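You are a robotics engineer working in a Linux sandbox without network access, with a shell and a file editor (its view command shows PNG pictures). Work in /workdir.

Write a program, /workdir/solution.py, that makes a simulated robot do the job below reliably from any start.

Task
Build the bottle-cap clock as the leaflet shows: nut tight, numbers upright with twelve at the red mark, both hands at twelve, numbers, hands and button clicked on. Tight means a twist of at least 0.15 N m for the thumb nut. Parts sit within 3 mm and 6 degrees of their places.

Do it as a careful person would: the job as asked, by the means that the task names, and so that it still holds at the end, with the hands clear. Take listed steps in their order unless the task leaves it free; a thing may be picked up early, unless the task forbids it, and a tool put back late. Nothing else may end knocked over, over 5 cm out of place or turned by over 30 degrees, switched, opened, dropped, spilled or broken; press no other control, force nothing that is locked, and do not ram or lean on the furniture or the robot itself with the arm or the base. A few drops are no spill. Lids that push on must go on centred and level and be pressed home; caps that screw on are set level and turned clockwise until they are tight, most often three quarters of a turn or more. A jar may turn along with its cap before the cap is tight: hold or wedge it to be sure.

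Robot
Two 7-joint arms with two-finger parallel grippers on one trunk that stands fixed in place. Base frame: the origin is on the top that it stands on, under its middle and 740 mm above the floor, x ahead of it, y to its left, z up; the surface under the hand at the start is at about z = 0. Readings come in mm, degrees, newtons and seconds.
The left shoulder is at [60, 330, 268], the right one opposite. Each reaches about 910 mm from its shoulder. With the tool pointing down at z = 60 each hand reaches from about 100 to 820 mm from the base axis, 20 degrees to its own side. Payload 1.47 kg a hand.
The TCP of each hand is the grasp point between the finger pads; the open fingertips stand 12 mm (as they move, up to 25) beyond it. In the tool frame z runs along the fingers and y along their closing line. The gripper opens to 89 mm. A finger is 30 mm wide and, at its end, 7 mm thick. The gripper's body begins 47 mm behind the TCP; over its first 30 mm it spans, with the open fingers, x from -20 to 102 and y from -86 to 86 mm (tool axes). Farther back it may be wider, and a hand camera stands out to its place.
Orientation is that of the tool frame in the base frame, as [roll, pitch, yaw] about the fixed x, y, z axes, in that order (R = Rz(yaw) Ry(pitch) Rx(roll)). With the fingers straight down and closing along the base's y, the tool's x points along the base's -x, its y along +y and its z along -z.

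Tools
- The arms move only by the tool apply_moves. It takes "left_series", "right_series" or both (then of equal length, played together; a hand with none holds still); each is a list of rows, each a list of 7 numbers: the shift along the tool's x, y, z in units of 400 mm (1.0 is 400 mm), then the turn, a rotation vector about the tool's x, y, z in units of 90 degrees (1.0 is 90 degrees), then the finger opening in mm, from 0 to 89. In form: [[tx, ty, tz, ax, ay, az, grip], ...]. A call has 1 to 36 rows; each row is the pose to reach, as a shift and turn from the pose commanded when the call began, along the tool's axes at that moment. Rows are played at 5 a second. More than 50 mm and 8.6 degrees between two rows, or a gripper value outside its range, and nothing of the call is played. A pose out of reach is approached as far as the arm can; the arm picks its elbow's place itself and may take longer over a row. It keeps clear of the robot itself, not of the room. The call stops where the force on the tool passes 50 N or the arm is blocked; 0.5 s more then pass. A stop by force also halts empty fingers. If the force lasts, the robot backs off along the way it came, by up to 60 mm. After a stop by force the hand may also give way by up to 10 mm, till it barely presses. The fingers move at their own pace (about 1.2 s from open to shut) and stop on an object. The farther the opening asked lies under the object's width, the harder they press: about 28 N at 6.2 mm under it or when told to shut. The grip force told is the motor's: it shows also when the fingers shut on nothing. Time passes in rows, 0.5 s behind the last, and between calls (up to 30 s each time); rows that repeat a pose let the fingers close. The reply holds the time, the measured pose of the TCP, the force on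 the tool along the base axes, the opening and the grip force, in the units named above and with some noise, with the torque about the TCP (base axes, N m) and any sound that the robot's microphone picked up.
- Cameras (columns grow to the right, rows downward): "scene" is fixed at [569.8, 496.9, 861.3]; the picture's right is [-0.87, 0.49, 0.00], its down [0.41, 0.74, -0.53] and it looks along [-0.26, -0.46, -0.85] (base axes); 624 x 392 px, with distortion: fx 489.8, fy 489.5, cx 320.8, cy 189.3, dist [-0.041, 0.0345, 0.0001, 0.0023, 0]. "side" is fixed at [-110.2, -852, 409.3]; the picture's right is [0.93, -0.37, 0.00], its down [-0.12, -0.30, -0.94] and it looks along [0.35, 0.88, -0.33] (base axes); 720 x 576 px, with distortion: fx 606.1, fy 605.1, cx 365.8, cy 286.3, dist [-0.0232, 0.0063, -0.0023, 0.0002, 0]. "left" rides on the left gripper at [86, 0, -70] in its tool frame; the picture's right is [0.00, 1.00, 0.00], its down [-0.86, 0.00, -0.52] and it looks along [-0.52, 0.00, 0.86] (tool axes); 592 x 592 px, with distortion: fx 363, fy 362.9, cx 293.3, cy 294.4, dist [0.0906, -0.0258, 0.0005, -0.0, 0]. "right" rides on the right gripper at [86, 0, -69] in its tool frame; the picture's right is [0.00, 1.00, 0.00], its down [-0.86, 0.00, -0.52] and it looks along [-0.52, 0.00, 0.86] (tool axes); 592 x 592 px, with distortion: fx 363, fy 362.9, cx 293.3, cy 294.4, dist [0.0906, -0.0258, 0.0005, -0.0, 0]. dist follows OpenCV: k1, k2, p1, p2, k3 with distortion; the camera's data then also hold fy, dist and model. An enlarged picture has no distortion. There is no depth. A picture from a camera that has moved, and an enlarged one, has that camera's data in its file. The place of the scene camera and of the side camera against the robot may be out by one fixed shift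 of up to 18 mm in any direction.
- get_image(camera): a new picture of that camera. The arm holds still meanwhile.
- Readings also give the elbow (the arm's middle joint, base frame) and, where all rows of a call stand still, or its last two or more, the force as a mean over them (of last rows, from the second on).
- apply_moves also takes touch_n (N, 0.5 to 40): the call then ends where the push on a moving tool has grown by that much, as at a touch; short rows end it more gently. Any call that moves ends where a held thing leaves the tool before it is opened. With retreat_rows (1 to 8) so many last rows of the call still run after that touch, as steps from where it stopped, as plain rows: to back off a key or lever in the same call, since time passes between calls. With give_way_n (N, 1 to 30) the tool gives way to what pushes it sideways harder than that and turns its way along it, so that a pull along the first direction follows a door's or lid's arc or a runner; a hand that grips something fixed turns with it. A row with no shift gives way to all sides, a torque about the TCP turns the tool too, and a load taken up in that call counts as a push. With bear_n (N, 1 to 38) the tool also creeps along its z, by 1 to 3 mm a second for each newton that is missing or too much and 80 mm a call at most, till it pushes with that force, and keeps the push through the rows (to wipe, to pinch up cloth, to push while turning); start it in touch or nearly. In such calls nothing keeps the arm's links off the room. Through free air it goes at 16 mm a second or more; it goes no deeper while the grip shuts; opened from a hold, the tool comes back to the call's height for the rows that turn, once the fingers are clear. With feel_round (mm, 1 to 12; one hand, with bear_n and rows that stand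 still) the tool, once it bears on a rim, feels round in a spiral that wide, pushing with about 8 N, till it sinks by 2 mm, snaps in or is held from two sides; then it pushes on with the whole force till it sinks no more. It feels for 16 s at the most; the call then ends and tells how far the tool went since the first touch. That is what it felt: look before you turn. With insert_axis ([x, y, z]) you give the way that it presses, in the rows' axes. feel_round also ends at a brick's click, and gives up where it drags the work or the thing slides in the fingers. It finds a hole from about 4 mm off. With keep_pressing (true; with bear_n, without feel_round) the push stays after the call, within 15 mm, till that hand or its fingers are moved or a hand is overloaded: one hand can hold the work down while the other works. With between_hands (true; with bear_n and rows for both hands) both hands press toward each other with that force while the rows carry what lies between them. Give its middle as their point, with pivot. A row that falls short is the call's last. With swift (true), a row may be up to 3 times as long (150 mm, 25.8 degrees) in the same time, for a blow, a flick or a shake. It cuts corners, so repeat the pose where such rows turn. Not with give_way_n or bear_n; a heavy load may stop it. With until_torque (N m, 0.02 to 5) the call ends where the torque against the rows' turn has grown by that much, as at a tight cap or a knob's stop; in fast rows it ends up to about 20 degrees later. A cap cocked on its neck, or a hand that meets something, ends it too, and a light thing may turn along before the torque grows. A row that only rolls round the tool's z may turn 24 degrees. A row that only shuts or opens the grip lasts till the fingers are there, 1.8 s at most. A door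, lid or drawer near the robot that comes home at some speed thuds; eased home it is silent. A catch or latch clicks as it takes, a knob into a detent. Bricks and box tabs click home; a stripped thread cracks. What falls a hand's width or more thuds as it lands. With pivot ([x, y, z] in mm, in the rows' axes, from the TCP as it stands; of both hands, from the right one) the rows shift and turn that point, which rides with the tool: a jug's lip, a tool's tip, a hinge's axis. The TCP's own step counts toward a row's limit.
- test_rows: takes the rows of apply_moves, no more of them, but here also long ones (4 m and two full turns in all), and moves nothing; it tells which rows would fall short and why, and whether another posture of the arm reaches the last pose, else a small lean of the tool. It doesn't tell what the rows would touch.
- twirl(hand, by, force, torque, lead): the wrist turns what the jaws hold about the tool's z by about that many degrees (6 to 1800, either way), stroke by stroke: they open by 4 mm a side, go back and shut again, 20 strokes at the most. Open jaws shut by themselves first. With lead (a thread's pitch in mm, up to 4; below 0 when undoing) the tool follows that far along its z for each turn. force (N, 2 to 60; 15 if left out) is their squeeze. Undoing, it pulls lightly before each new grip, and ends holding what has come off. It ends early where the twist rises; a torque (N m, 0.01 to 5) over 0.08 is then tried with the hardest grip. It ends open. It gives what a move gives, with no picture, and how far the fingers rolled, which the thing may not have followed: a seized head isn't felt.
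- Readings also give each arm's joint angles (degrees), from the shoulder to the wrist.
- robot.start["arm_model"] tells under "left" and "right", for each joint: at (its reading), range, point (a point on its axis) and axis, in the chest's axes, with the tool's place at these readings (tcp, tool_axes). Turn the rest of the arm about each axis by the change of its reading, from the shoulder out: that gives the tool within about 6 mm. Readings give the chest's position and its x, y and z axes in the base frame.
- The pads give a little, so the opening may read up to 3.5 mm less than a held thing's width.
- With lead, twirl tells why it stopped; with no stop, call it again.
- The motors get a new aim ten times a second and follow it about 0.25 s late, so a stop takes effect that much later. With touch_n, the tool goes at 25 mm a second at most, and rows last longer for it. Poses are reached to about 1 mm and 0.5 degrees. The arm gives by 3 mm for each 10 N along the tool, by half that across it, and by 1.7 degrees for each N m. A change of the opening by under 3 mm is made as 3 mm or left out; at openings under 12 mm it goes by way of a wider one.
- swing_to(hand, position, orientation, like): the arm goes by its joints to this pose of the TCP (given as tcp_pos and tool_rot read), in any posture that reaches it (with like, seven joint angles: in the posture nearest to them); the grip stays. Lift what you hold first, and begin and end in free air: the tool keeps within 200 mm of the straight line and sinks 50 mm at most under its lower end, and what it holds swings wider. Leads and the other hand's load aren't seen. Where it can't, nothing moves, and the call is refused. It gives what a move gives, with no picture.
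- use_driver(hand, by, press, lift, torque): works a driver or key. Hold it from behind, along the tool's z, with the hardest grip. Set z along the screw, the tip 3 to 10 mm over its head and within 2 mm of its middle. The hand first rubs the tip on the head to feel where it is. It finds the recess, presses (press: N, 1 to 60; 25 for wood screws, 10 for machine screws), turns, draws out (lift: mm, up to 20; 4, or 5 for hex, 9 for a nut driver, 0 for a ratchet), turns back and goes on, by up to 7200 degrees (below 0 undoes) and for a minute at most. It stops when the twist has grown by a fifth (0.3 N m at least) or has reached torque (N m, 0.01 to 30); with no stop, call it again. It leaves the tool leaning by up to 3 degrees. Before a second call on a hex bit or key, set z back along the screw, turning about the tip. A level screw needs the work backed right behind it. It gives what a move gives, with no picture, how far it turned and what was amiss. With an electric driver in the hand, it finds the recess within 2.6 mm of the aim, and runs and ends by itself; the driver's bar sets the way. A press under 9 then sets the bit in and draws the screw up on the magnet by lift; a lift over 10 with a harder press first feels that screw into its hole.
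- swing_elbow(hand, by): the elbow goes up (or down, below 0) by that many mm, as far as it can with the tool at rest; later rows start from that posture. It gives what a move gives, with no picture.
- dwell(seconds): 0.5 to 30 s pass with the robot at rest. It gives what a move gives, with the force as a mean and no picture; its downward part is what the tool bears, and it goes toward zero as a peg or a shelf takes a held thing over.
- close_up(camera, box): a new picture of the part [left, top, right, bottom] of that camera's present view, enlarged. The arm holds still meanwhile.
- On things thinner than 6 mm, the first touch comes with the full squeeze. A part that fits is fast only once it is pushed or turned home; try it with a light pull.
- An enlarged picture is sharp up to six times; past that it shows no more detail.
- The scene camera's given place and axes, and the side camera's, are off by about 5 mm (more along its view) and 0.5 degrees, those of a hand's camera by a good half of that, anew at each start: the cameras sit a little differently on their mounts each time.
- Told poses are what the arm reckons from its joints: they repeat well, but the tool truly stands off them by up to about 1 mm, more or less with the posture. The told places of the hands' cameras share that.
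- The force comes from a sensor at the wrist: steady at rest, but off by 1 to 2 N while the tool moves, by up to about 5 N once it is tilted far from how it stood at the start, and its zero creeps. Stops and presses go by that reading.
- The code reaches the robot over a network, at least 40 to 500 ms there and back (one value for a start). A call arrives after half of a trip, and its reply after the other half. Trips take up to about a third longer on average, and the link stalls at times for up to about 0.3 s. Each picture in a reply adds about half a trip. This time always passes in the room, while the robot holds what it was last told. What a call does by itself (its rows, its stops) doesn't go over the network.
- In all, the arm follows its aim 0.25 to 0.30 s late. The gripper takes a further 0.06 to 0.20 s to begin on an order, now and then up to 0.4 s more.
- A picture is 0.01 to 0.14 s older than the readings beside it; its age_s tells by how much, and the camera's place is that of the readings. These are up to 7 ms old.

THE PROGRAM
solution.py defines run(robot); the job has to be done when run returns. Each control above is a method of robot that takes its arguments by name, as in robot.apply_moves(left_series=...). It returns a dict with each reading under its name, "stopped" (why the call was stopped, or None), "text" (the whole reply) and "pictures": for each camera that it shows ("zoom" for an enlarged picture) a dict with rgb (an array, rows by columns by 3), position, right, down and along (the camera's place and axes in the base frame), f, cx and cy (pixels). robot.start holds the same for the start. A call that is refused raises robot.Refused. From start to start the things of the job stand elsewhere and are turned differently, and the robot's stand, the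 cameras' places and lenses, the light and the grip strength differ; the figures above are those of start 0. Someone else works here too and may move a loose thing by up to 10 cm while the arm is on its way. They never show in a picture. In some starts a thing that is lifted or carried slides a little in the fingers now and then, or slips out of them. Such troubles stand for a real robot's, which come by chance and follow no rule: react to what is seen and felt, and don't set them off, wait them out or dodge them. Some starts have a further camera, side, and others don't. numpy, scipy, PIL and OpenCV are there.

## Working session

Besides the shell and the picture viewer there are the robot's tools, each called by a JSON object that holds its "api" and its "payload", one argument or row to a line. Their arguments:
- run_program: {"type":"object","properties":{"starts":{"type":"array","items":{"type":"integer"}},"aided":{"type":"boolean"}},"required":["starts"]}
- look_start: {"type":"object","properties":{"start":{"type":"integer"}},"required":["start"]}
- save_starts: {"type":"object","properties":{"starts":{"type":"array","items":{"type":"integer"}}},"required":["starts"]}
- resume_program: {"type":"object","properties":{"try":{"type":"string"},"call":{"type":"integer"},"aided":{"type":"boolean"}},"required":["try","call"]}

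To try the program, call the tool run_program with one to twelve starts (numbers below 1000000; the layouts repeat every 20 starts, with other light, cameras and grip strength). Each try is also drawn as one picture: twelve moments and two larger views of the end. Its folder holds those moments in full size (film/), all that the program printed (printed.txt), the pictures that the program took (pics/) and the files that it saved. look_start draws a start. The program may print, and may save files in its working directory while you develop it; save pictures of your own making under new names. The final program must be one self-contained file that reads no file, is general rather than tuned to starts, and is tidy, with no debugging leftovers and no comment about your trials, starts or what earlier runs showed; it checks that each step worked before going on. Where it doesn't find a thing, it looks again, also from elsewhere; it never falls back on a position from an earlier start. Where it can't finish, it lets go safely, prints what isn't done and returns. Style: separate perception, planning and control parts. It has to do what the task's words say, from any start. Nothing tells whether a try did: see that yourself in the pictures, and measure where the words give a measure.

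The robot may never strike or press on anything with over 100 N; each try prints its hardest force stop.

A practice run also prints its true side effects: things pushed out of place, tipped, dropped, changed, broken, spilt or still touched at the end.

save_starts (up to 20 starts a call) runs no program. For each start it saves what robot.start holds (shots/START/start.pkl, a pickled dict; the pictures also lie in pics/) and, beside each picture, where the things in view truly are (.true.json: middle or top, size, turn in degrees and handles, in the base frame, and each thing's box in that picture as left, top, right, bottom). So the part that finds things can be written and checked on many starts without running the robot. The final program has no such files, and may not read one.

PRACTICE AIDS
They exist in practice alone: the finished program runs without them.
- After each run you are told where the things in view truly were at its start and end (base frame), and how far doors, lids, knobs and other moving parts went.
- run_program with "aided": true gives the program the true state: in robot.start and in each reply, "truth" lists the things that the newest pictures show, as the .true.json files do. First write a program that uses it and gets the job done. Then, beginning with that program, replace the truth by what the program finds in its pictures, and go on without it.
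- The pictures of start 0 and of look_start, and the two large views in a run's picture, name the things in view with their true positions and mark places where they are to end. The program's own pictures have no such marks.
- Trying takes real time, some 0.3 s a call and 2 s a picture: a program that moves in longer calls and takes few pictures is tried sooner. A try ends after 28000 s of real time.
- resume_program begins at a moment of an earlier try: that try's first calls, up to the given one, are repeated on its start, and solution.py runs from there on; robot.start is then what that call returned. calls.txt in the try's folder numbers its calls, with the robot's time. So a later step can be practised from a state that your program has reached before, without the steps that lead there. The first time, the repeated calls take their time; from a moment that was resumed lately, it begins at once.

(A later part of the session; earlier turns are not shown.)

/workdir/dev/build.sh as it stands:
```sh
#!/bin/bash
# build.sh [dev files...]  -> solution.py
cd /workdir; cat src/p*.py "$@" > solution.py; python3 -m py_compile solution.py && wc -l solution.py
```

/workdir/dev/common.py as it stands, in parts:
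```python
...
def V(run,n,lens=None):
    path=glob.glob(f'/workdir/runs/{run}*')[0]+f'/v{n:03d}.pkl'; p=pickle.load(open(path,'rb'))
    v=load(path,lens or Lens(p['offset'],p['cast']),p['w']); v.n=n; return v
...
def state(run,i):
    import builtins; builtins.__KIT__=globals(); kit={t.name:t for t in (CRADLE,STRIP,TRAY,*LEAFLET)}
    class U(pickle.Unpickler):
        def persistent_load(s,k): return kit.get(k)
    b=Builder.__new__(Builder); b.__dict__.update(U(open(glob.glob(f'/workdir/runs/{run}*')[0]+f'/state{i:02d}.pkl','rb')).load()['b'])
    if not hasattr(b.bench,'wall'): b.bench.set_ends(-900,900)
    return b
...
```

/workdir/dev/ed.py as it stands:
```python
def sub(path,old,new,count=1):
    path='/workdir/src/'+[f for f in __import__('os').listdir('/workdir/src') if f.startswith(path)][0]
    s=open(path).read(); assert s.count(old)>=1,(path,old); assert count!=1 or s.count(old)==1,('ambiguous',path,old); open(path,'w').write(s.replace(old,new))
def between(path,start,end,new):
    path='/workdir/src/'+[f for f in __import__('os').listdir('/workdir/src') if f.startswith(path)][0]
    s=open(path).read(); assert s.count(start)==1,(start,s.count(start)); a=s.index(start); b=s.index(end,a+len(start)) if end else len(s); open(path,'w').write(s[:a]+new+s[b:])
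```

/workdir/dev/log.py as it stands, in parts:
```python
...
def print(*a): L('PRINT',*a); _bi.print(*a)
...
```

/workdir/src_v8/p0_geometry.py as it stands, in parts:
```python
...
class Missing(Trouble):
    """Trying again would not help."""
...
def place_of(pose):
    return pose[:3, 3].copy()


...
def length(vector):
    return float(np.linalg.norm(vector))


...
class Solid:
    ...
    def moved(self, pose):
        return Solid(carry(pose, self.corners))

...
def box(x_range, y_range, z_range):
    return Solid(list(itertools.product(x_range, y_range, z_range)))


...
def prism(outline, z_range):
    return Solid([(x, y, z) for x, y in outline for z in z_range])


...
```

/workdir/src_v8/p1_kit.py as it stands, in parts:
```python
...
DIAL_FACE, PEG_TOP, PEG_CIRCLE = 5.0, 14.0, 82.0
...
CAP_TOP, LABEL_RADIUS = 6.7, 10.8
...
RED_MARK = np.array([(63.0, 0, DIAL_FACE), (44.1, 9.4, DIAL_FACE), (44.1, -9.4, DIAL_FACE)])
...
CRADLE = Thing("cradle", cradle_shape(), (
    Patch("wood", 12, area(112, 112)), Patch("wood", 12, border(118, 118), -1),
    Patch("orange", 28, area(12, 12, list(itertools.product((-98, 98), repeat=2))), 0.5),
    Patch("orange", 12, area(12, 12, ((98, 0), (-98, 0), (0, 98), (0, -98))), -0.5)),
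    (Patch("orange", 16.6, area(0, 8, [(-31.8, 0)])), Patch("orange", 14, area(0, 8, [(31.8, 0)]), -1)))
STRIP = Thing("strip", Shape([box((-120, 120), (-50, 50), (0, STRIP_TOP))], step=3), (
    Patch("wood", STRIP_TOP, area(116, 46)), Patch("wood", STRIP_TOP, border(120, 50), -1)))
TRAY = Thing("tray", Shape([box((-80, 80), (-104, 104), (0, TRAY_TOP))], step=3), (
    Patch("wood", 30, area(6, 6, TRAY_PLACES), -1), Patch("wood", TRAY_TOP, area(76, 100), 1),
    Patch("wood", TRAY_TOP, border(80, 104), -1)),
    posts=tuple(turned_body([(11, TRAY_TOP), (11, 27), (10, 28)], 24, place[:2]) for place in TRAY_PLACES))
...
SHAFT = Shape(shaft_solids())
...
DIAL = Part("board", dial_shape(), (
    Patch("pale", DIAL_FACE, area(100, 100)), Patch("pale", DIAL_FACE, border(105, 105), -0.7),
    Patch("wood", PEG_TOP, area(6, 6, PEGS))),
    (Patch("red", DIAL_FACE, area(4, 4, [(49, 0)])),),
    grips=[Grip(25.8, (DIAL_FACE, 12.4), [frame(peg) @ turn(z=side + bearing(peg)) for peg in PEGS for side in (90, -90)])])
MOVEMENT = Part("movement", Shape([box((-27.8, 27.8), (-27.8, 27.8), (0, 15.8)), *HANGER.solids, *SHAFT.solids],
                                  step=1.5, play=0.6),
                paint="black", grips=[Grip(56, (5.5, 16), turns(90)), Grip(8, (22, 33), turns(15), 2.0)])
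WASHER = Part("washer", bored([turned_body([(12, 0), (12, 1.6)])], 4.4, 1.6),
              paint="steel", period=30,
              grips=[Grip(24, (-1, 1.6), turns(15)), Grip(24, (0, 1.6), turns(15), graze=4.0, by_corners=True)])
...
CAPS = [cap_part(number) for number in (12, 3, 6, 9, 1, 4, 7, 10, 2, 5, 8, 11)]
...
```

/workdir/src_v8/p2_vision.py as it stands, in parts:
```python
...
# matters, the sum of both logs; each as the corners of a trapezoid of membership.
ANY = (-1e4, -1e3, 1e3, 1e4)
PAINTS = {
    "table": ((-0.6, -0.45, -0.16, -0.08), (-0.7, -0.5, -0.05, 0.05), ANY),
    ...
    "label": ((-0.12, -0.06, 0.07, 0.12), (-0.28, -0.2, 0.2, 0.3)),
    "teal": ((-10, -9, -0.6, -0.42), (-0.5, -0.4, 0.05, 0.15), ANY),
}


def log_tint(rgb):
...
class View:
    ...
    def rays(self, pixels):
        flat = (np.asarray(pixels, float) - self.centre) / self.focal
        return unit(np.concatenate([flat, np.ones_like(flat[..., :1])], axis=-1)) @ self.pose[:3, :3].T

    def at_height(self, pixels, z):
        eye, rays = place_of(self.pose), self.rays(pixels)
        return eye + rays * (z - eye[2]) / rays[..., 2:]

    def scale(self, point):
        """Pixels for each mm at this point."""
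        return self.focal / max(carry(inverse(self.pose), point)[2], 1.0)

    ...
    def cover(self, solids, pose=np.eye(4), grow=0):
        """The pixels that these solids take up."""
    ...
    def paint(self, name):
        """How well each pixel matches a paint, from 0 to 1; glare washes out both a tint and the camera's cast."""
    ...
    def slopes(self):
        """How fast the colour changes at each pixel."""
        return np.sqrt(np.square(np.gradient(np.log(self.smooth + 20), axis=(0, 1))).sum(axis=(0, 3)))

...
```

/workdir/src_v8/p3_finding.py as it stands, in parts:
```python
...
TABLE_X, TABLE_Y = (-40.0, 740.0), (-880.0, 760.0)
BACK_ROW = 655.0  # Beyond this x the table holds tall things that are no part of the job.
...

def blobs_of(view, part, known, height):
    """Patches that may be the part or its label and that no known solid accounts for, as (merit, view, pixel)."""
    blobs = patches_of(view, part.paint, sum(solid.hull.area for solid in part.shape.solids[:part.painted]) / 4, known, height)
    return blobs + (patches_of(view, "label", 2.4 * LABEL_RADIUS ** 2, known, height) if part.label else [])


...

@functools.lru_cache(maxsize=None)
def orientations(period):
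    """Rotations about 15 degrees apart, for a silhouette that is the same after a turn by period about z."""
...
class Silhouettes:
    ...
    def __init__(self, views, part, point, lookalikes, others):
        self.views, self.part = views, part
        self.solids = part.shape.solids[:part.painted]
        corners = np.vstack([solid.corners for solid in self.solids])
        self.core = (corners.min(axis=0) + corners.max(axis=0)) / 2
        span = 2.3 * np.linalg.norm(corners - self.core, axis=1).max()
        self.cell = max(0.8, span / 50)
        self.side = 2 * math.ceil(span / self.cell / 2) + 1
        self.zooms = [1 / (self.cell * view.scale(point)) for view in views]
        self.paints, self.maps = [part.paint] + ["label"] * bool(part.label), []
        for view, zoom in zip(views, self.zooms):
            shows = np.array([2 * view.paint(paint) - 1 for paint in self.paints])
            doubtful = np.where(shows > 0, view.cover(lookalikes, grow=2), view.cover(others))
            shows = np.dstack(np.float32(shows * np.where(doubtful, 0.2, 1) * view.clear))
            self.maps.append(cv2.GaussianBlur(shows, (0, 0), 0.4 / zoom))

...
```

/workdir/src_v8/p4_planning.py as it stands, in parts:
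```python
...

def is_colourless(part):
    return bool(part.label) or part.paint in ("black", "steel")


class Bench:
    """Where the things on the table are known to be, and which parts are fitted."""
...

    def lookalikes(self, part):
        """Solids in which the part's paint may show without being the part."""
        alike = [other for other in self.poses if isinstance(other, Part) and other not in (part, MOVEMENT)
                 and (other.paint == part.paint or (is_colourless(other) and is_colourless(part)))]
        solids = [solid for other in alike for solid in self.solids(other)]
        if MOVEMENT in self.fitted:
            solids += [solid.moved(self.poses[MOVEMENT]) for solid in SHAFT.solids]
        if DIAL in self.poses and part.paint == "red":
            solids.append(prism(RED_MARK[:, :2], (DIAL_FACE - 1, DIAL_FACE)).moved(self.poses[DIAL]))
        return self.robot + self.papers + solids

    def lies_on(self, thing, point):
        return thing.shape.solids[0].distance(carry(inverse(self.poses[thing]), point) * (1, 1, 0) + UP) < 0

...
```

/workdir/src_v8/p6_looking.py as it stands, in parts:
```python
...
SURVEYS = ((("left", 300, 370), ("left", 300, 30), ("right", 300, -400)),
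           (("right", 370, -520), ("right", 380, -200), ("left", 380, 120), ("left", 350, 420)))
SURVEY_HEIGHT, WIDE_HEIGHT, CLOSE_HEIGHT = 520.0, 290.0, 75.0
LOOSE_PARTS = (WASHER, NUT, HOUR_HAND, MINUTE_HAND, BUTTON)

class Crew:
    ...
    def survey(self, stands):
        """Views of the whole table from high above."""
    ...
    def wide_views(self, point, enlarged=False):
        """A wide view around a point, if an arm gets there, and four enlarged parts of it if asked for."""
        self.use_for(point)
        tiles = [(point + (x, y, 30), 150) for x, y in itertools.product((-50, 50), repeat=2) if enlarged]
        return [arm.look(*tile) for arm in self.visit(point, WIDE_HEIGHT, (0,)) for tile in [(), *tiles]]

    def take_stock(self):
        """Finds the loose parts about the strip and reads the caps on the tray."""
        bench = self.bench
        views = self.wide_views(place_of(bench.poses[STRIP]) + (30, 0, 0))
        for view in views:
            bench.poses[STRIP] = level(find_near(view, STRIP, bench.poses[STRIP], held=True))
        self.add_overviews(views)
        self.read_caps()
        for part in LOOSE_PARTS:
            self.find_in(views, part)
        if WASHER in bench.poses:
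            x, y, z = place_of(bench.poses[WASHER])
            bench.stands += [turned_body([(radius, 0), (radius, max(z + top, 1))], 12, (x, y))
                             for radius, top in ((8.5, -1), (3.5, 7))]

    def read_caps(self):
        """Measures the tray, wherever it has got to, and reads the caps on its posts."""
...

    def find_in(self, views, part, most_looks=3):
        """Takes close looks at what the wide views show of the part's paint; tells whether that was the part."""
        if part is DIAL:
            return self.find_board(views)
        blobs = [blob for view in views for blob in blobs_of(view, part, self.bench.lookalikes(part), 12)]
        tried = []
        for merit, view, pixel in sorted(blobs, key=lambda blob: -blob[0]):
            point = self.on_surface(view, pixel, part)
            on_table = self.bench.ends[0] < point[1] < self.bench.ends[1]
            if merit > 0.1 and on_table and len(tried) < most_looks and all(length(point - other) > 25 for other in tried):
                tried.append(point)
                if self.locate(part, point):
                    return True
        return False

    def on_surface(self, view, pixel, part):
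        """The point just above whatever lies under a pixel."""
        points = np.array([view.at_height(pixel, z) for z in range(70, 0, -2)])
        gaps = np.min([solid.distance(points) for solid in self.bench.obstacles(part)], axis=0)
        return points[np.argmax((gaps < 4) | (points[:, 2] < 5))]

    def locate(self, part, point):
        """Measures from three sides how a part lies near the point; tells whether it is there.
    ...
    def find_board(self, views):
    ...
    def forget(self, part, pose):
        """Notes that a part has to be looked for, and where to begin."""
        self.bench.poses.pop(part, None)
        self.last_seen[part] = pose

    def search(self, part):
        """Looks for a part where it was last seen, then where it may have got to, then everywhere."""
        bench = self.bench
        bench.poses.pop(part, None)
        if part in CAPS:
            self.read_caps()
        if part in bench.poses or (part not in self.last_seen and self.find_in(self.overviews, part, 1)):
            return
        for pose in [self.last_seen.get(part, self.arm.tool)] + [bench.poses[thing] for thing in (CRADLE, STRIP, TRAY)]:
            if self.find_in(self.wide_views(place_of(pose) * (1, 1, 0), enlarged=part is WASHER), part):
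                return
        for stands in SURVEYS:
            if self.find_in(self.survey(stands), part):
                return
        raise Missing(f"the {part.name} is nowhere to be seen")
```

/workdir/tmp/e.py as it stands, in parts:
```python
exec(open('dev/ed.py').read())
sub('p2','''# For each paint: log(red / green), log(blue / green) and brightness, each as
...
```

```bash
cd /workdir && python3 - <<'E'
exec(open('dev/ed.py').read())
between('p3','def blobs_of(','@functools.lru_cache(maxsize=None)\ndef orientations','''def blobs_of(view, part, lookalikes):
    """Patches that may be the part or its label and that no lookalike accounts for, as (merit, view, pixel)."""
    return [blob for paint, known in lookalikes.items()
            for blob in patches_of(view, view.paint(paint) > 0.5, part, paint, known)]


def rims_on_board(view, cap, board, known):
    """As blobs_of, for whatever is coloured on the pale face of the board, where a label hardly stands out."""
    face = view.cover([box((-101, 101), (-101, 101), (DIAL_FACE - 1, DIAL_FACE))], board)
    return patches_of(view, face & (view.paint("label") < 0.5), cap, cap.paint, known)


def patches_of(view, mask, part, paint, known):
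    """Sharply bounded patches of a mask that are about as large as this paint is on the part; a cap's may be a ring."""
    whole = 2.4 * LABEL_RADIUS ** 2 if paint == "label" else sum(solid.hull.area for solid in part.shape.solids[:part.painted]) / 4
    open_view = view.clear & ~view.cover(known, grow=3)
    gap = max(1, round(0.5 * view.scale(view.at_height(view.size / 2, 12))))
    mask = cv2.morphologyEx((mask & open_view).astype(np.uint8), cv2.MORPH_CLOSE, np.ones((2 * gap + 1, 2 * gap + 1)))
    sharp = ndimage.maximum_filter(view.slopes(), 5 if paint == "steel" else 3) / 0.1
    sharp = np.minimum(sharp, 1) * ndimage.minimum_filter(open_view, 5, mode="constant")
    blobs = []
    for outline in cv2.findContours(mask, cv2.RETR_LIST, cv2.CHAIN_APPROX_NONE)[0]:
        if cv2.contourArea(outline, oriented=True) < -4:
            hull = cv2.convexHull(outline)
            moments = cv2.moments(hull if part.label and paint != "label" else outline)
            middle = np.array([moments["m10"], moments["m01"]]) / moments["m00"]
            point = view.at_height(middle, 12)
            share = (moments["m00"] + len(outline) / 2) / view.scale(point) ** 2 / whole
            if 0.25 < share < 2.6 and TABLE_X[0] < point[0] < BACK_ROW and view.rays(middle)[2] < -0.4:
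                solidity = moments["m00"] / cv2.contourArea(hull)
                merit = sharp[outline[:, 0, 1], outline[:, 0, 0]].mean() ** 2 * min(solidity / 0.7, 1)
                blobs.append((merit * math.exp(-math.log(share / 1.2) ** 2 / 2), view, middle))
    return blobs


''')
sub('p3','''        self.paints, self.maps = [part.paint] + ["label"] * bool(part.label), []
''','''        self.paints, self.maps = list(lookalikes), []
''')
sub('p3','''            doubtful = np.where(shows > 0, view.cover(lookalikes, grow=2), view.cover(others))
''','''            doubtful = np.where(shows > 0, [view.cover(known, grow=2) for known in lookalikes.values()], view.cover(others))
''')
sub('p4','''def is_colourless(part):
    return bool(part.label) or part.paint in ("black", "steel")


''','')
between('p4','    def lookalikes(self, part):','    def lies_on(','''    def showing(self, paint, without):
        """The solids in which a paint may show; the paints without colour pass for each other."""
        alike = [part for part in self.poses if isinstance(part, Part) and part not in (without, MOVEMENT)
                 and (part.paint == paint or (paint in COLOURLESS and (part.label or part.paint in COLOURLESS)))]
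        solids = [solid for part in alike for solid in self.solids(part)]
        if MOVEMENT in self.fitted:
            solids += [solid.moved(self.poses[MOVEMENT]) for solid in SHAFT.solids]
        if DIAL in self.poses and paint == "red":
            solids.append(prism(RED_MARK[:, :2], (DIAL_FACE - 1, DIAL_FACE)).moved(self.poses[DIAL]))
        return self.robot + self.papers + solids

    def lookalikes(self, part):
        """For the part's paint and for its label, the solids in which that may show without being the part."""
        return {paint: self.showing(paint, part) for paint in [part.paint] + ["label"] * bool(part.label)}

    def on_board(self, without):
        """The solids of all that is known to be coloured on the board's face."""
        return self.solids(DIAL)[1:] + [solid for paint in ("red", "yellow", "teal") for solid in self.showing(paint, without)]

''')
sub('p2','''ANY = (-1e4, -1e3, 1e3, 1e4)
''','''ANY = (-1e4, -1e3, 1e3, 1e4)
''')
sub('p2','''    "teal": ((-10, -9, -0.6, -0.42), (-0.5, -0.4, 0.05, 0.15), ANY),
}
''','''    "teal": ((-10, -9, -0.6, -0.42), (-0.5, -0.4, 0.05, 0.15), ANY),
}
COLOURLESS = ("black", "steel", "label")
''')
between('p6','    def find_in(self','    def on_surface(','''    def leads(self, views, part):
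        """The points on the table at which the views may show the part, each with its merit."""
        bench = self.bench
        blobs = [blob for view in views for blob in blobs_of(view, part, bench.lookalikes(part))]
        if part in CAPS:
            blobs += [blob for view in views for blob in rims_on_board(view, part, bench.poses[DIAL], bench.on_board(part))]
        leads = [(merit, self.on_surface(view, pixel, part)) for merit, view, pixel in blobs if merit > LEAST_MERIT]
        return [(merit, point) for merit, point in leads if bench.ends[0] < point[1] < bench.ends[1]]

    def find_in(self, views, part, in_vain, most_looks=3):
        """Takes close looks at the best leads of wide views; tells whether one was the part.

        Leads near the part's last place come first; those count less that were followed in vain before.
        """
        if part is DIAL:
            return self.find_board(views)
        leads = [(merit * 0.3 ** sum(length(point - other) < 25 for other in in_vain), point)
                 for merit, point in self.leads(views, part)]
        last = place_of(self.last_seen.get(part, self.bench.poses[CRADLE]))
        reach = 200 if part in self.last_seen else math.inf
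        tried = []
        for merit, point in sorted(leads, key=lambda lead: -lead[0] / (1 + length(lead[1] - last) / reach)):
            if merit > LEAST_MERIT and len(tried) < most_looks and all(length(point - other) > 25 for other in tried):
                tried.append(point)
                if self.locate(part, point):
                    return True
        in_vain += tried
        return False

''')
sub('p6','self.find_in(views, part)\n        if WASHER','self.find_in(views, part, [])\n        if WASHER')
sub('p6','''LOOSE_PARTS = ''','''LEAST_MERIT = 0.1
LOOSE_PARTS = ''')
between('p6','''        bench.poses.pop(part, None)
        if part in CAPS:
            self.read_caps()''','        raise Missing(','''        bench.poses.pop(part, None)
        if part in CAPS:
            self.read_caps()
        in_vain = []
        if part in bench.poses or (part not in self.last_seen and self.find_in(self.overviews, part, in_vain, 1)):
            return
        for pose in [self.last_seen.get(part, self.arm.tool)] + [bench.poses[thing] for thing in (CRADLE, STRIP, TRAY)]:
            views = self.wide_views(place_of(pose) * (1, 1, 0), enlarged=part not in (MOVEMENT, DIAL))
            if self.find_in(views, part, in_vain):
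                return
        for stands in SURVEYS:
            if self.find_in(self.survey(stands), part, in_vain):
                return
''')
E
cat > tmp/t1.py <<'E'
exec(open('dev/common.py').read())
for r,ns,pt in (('055_start150',(135,145,152),(396,118,40)),('055_start151',(155,165,175),(370,162,42)),):
    b=state(r,17); cap=[c for c in CAPS if c.number==11][0]
    b.bench.poses.pop(cap,None)
    for n in ns:
        v=V(r,n)
        print(r,n,pt)
        for m,p in sorted(b.leads([v],cap),key=lambda b:-b[0])[:8]: print('  ',round(m,2),p)
E
python3 tmp/t1.py; cat dev/reblob.py
```

```text
055_start150 135 (396, 118, 40)
   0.63 [398.41 121.86  36.  ]
   0.52 [ 327.97 -140.66   12.  ]
   0.32 [ 110.92 -213.05   14.  ]
   0.26 [148.16 -64.8   14.  ]
055_start150 145 (396, 118, 40)
   0.71 [ 327.41 -135.48   12.  ]
   0.55 [396.64 120.62  36.  ]
   0.41 [ 110.45 -212.18   14.  ]
055_start150 152 (396, 118, 40)
   0.76 [ 344.53 -591.3     4.  ]
   0.75 [ 202.96 -270.67   14.  ]
   0.2 [ 130.94 -215.96   28.  ]
055_start151 155 (370, 162, 42)
   0.74 [377.9  167.45  48.  ]
   0.67 [ 362.3  -127.19   12.  ]
   0.37 [ 461.42 -161.48   14.  ]
   0.3 [ 145.26 -103.54   14.  ]
055_start151 165 (370, 162, 42)
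   0.87 [ 359.82 -119.35   12.  ]
   0.75 [375.98 169.82  48.  ]
   0.29 [ 145.39 -105.77   14.  ]
   0.17 [ 471.49 -161.18   14.  ]
055_start151 175 (370, 162, 42)
   0.98 [ 390.7  -344.74   12.  ]
   0.67 [ 374.8  -590.96    4.  ]
   0.55 [ 441.23 -163.78   16.  ]
   0.52 [266.92 -76.93  14.  ]
   0.34 [ 171.54 -162.62   30.  ]
   0.32 [ 159.84 -248.49   14.  ]
   0.32 [ 254.51 -288.11   14.  ]
# re-run pose_from_blobs on logged cases:  reblob.py run-glob [part]
exec(open('/workdir/dev/common.py').read())
import time
kit={t.name:t for t in LEAFLET}
for d in sorted(glob.glob('/workdir/runs/'+sys.argv[1]+'*')):
    run=os.path.basename(d); step=0
    for l in open(d+'/log.txt'):
        if l.startswith('STEP'): step=int(l.split()[1])
        m=re.match(r' > locate (.*) (\[.*\])',l)
        if m: point=np.array(eval(m[2]))
        m=re.match(r'  blobs (.*?) (\[.*?\]) (.*) cpu',l)
        if m and (len(sys.argv)<3 or sys.argv[2] in m[1]):
            part=kit[m[1]]; b=state(run,step); b.bench.poses.pop(part,None); blobs=[]
            for n in eval(m[2]):
                v=V(run,n); f=blobs_of(v,part,b.bench.lookalikes(part),point[2])
                if f: blobs.append(min(f,key=lambda x:length(x.middle-v.project(point))))
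            t=time.time(); o=b.bench.near(point-5*UP,part); pose=pose_from_blobs(blobs,part,o) if len(blobs)>1 else None
            print(run,part.name,m[2],'was',m[3],'now',P6(pose),pose is not None and round(agreement([x.view for x in blobs],part.shape,pose,None,o),2),round(time.time()-t,1))
```

```bash
cd /workdir && cat dev/res.sh; dev/res.sh 055_start151 17 19 '{"sync":"right","exec":"self.forget(K[\"cap 11\"], frame((408,144,55))); self.arm.load=None; self.let_go()"}'; cat dev/opt.json; sed -n 730,740p runs/055_start151/calls.txt | cut -c1-200
```

```text
#!/bin/bash
# res.sh run step [stop [extra-json]] : prepare a resume; prints the try and call
d=$(ls -d /workdir/runs/$1*); s=$(printf %02d $2)
echo "{\"resume\":\"$d/state$s.pkl\",\"stop\":${3:-99}${4:+,$4}}" > /workdir/dev/opt.json
/workdir/dev/build.sh dev/log.py; basename $d; grep "^STEP $2 " $d/log.txt
2961 solution.py
055_start151
STEP 17 cap 11 after call 679 real 1004
{"resume":"/workdir/runs/055_start151/state17.pkl","stop":19,{"sync":"right","exec":"self.forget(K[\"cap 11\"], frame((408,144,55))); self.arm.load=None; self.let_go()"}}
730 1504.4 s apply_moves
731 1507.2 s apply_moves
732 1509.6 s apply_moves
733 1510.0 s test_rows
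734 1511.6 s apply_moves
735 1512.3 s test_rows
736 1517.8 s apply_moves
737 1519.2 s dwell
738 1520.6 s apply_moves
739 1521.0 s test_rows
740 1523.1 s apply_moves
```

```bash
cd /workdir && dev/res.sh 055_start151 17 19 '"sync":"right","exec":"self.forget(K[\"cap 11\"], frame((408,144,55))); self.arm.load=None; self.let_go()"'; cat dev/opt.json
```

```text
2961 solution.py
055_start151
STEP 17 cap 11 after call 679 real 1004
{"resume":"/workdir/runs/055_start151/state17.pkl","stop":19,"sync":"right","exec":"self.forget(K[\"cap 11\"], frame((408,144,55))); self.arm.load=None; self.let_go()"}
```

{"api": "resume_program", "payload": {
  "try": "055_start151",
  "call": 736
}}

```text
start 151: the program ran to its end; ended at 1785 s after 155 calls; force stops 0; side effects: none; picture: runs/056_start151/film.png
truly, at the start (base frame, mm): clock movement middle [64.0, 159.0, 29.0], turned 108.0 degrees; clock face board middle [396.0, 360.0, 42.0], turned -101.0 degrees; steel washer middle [383.0, -95.0, 21.0], turned -74.0 degrees; number cap middle [172.0, -114.0, 26.0], turned -73.0 degrees; number cap middle [177.0, -166.0, 26.0], turned -110.0 degrees; number cap middle [182.0, -218.0, 26.0], turned -80.0 degrees; number cap middle [187.0, -269.0, 26.0], turned -55.0 degrees; number cap middle [224.0, -109.0, 26.0], turned -95.0 degrees; number cap middle [229.0, -161.0, 26.0], turned -67.0 degrees; number cap middle [234.0, -213.0, 26.0], turned -117.0 degrees; number cap middle [239.0, -264.0, 26.0], turned -77.0 degrees; number cap middle [276.0, -104.0, 26.0], turned -100.0 degrees; number cap middle [281.0, -156.0, 26.0], turned -61.0 degrees; number cap middle [286.0, -208.0, 26.0], turned -91.0 degrees; number cap middle [291.0, -259.0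, 26.0], turned -50.0 degrees; thumb nut middle [565.0, -155.0, 5.0], turned 79.0 degrees
truly, at the end (base frame, mm): clock movement middle [357.0, 100.0, 41.0], turned -90.0 degrees; clock face board middle [346.0, 100.0, 35.0], turned -90.0 degrees; steel washer middle [346.0, 100.0, 34.0], turned -66.0 degrees; number cap middle [275.0, 141.0, 40.0], turned -90.0 degrees; number cap middle [387.0, 29.0, 40.0], turned -90.0 degrees; number cap middle [360.0, -166.0, 9.0], turned -130.0 degrees; number cap middle [305.0, 29.0, 40.0], turned -90.0 degrees; number cap middle [346.0, 182.0, 40.0], turned -90.0 degrees; number cap middle [428.0, 100.0, 40.0], turned -90.0 degrees; number cap middle [275.0, 59.0, 40.0], turned -90.0 degrees; number cap middle [417.0, 59.0, 40.0], turned -90.0 degrees; number cap middle [346.0, 18.0, 40.0], turned -90.0 degrees; number cap middle [387.0, 171.0, 40.0], turned -90.0 degrees; number cap middle [264.0, 100.0, 40.0], turned -90.0 degrees; number cap middle [305.0, 171.0, 40.0], turned -90.0 degrees; thumb nut middle [345.0, 100.0, 39.0], turned 37.0 degrees
Setback: the right arm found no clear way.
Setback: the right arm finds no place for the cap 11.
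Setback: the right arm finds no place for the cap 11.
Setback: the right arm finds no place for the cap 11.
Setback: the right arm finds no place for the cap 11.
Setback: the right arm finds no place for the cap 11.
Setback: the right arm finds no place for the cap 11.
Setback: the right arm finds no place for the cap 11.
Giving up: a step failed 8 times.
While clearing the hands: the right arm finds no place for the cap 11.
Not fitted: cap 11, hour hand, minute hand, button.
```

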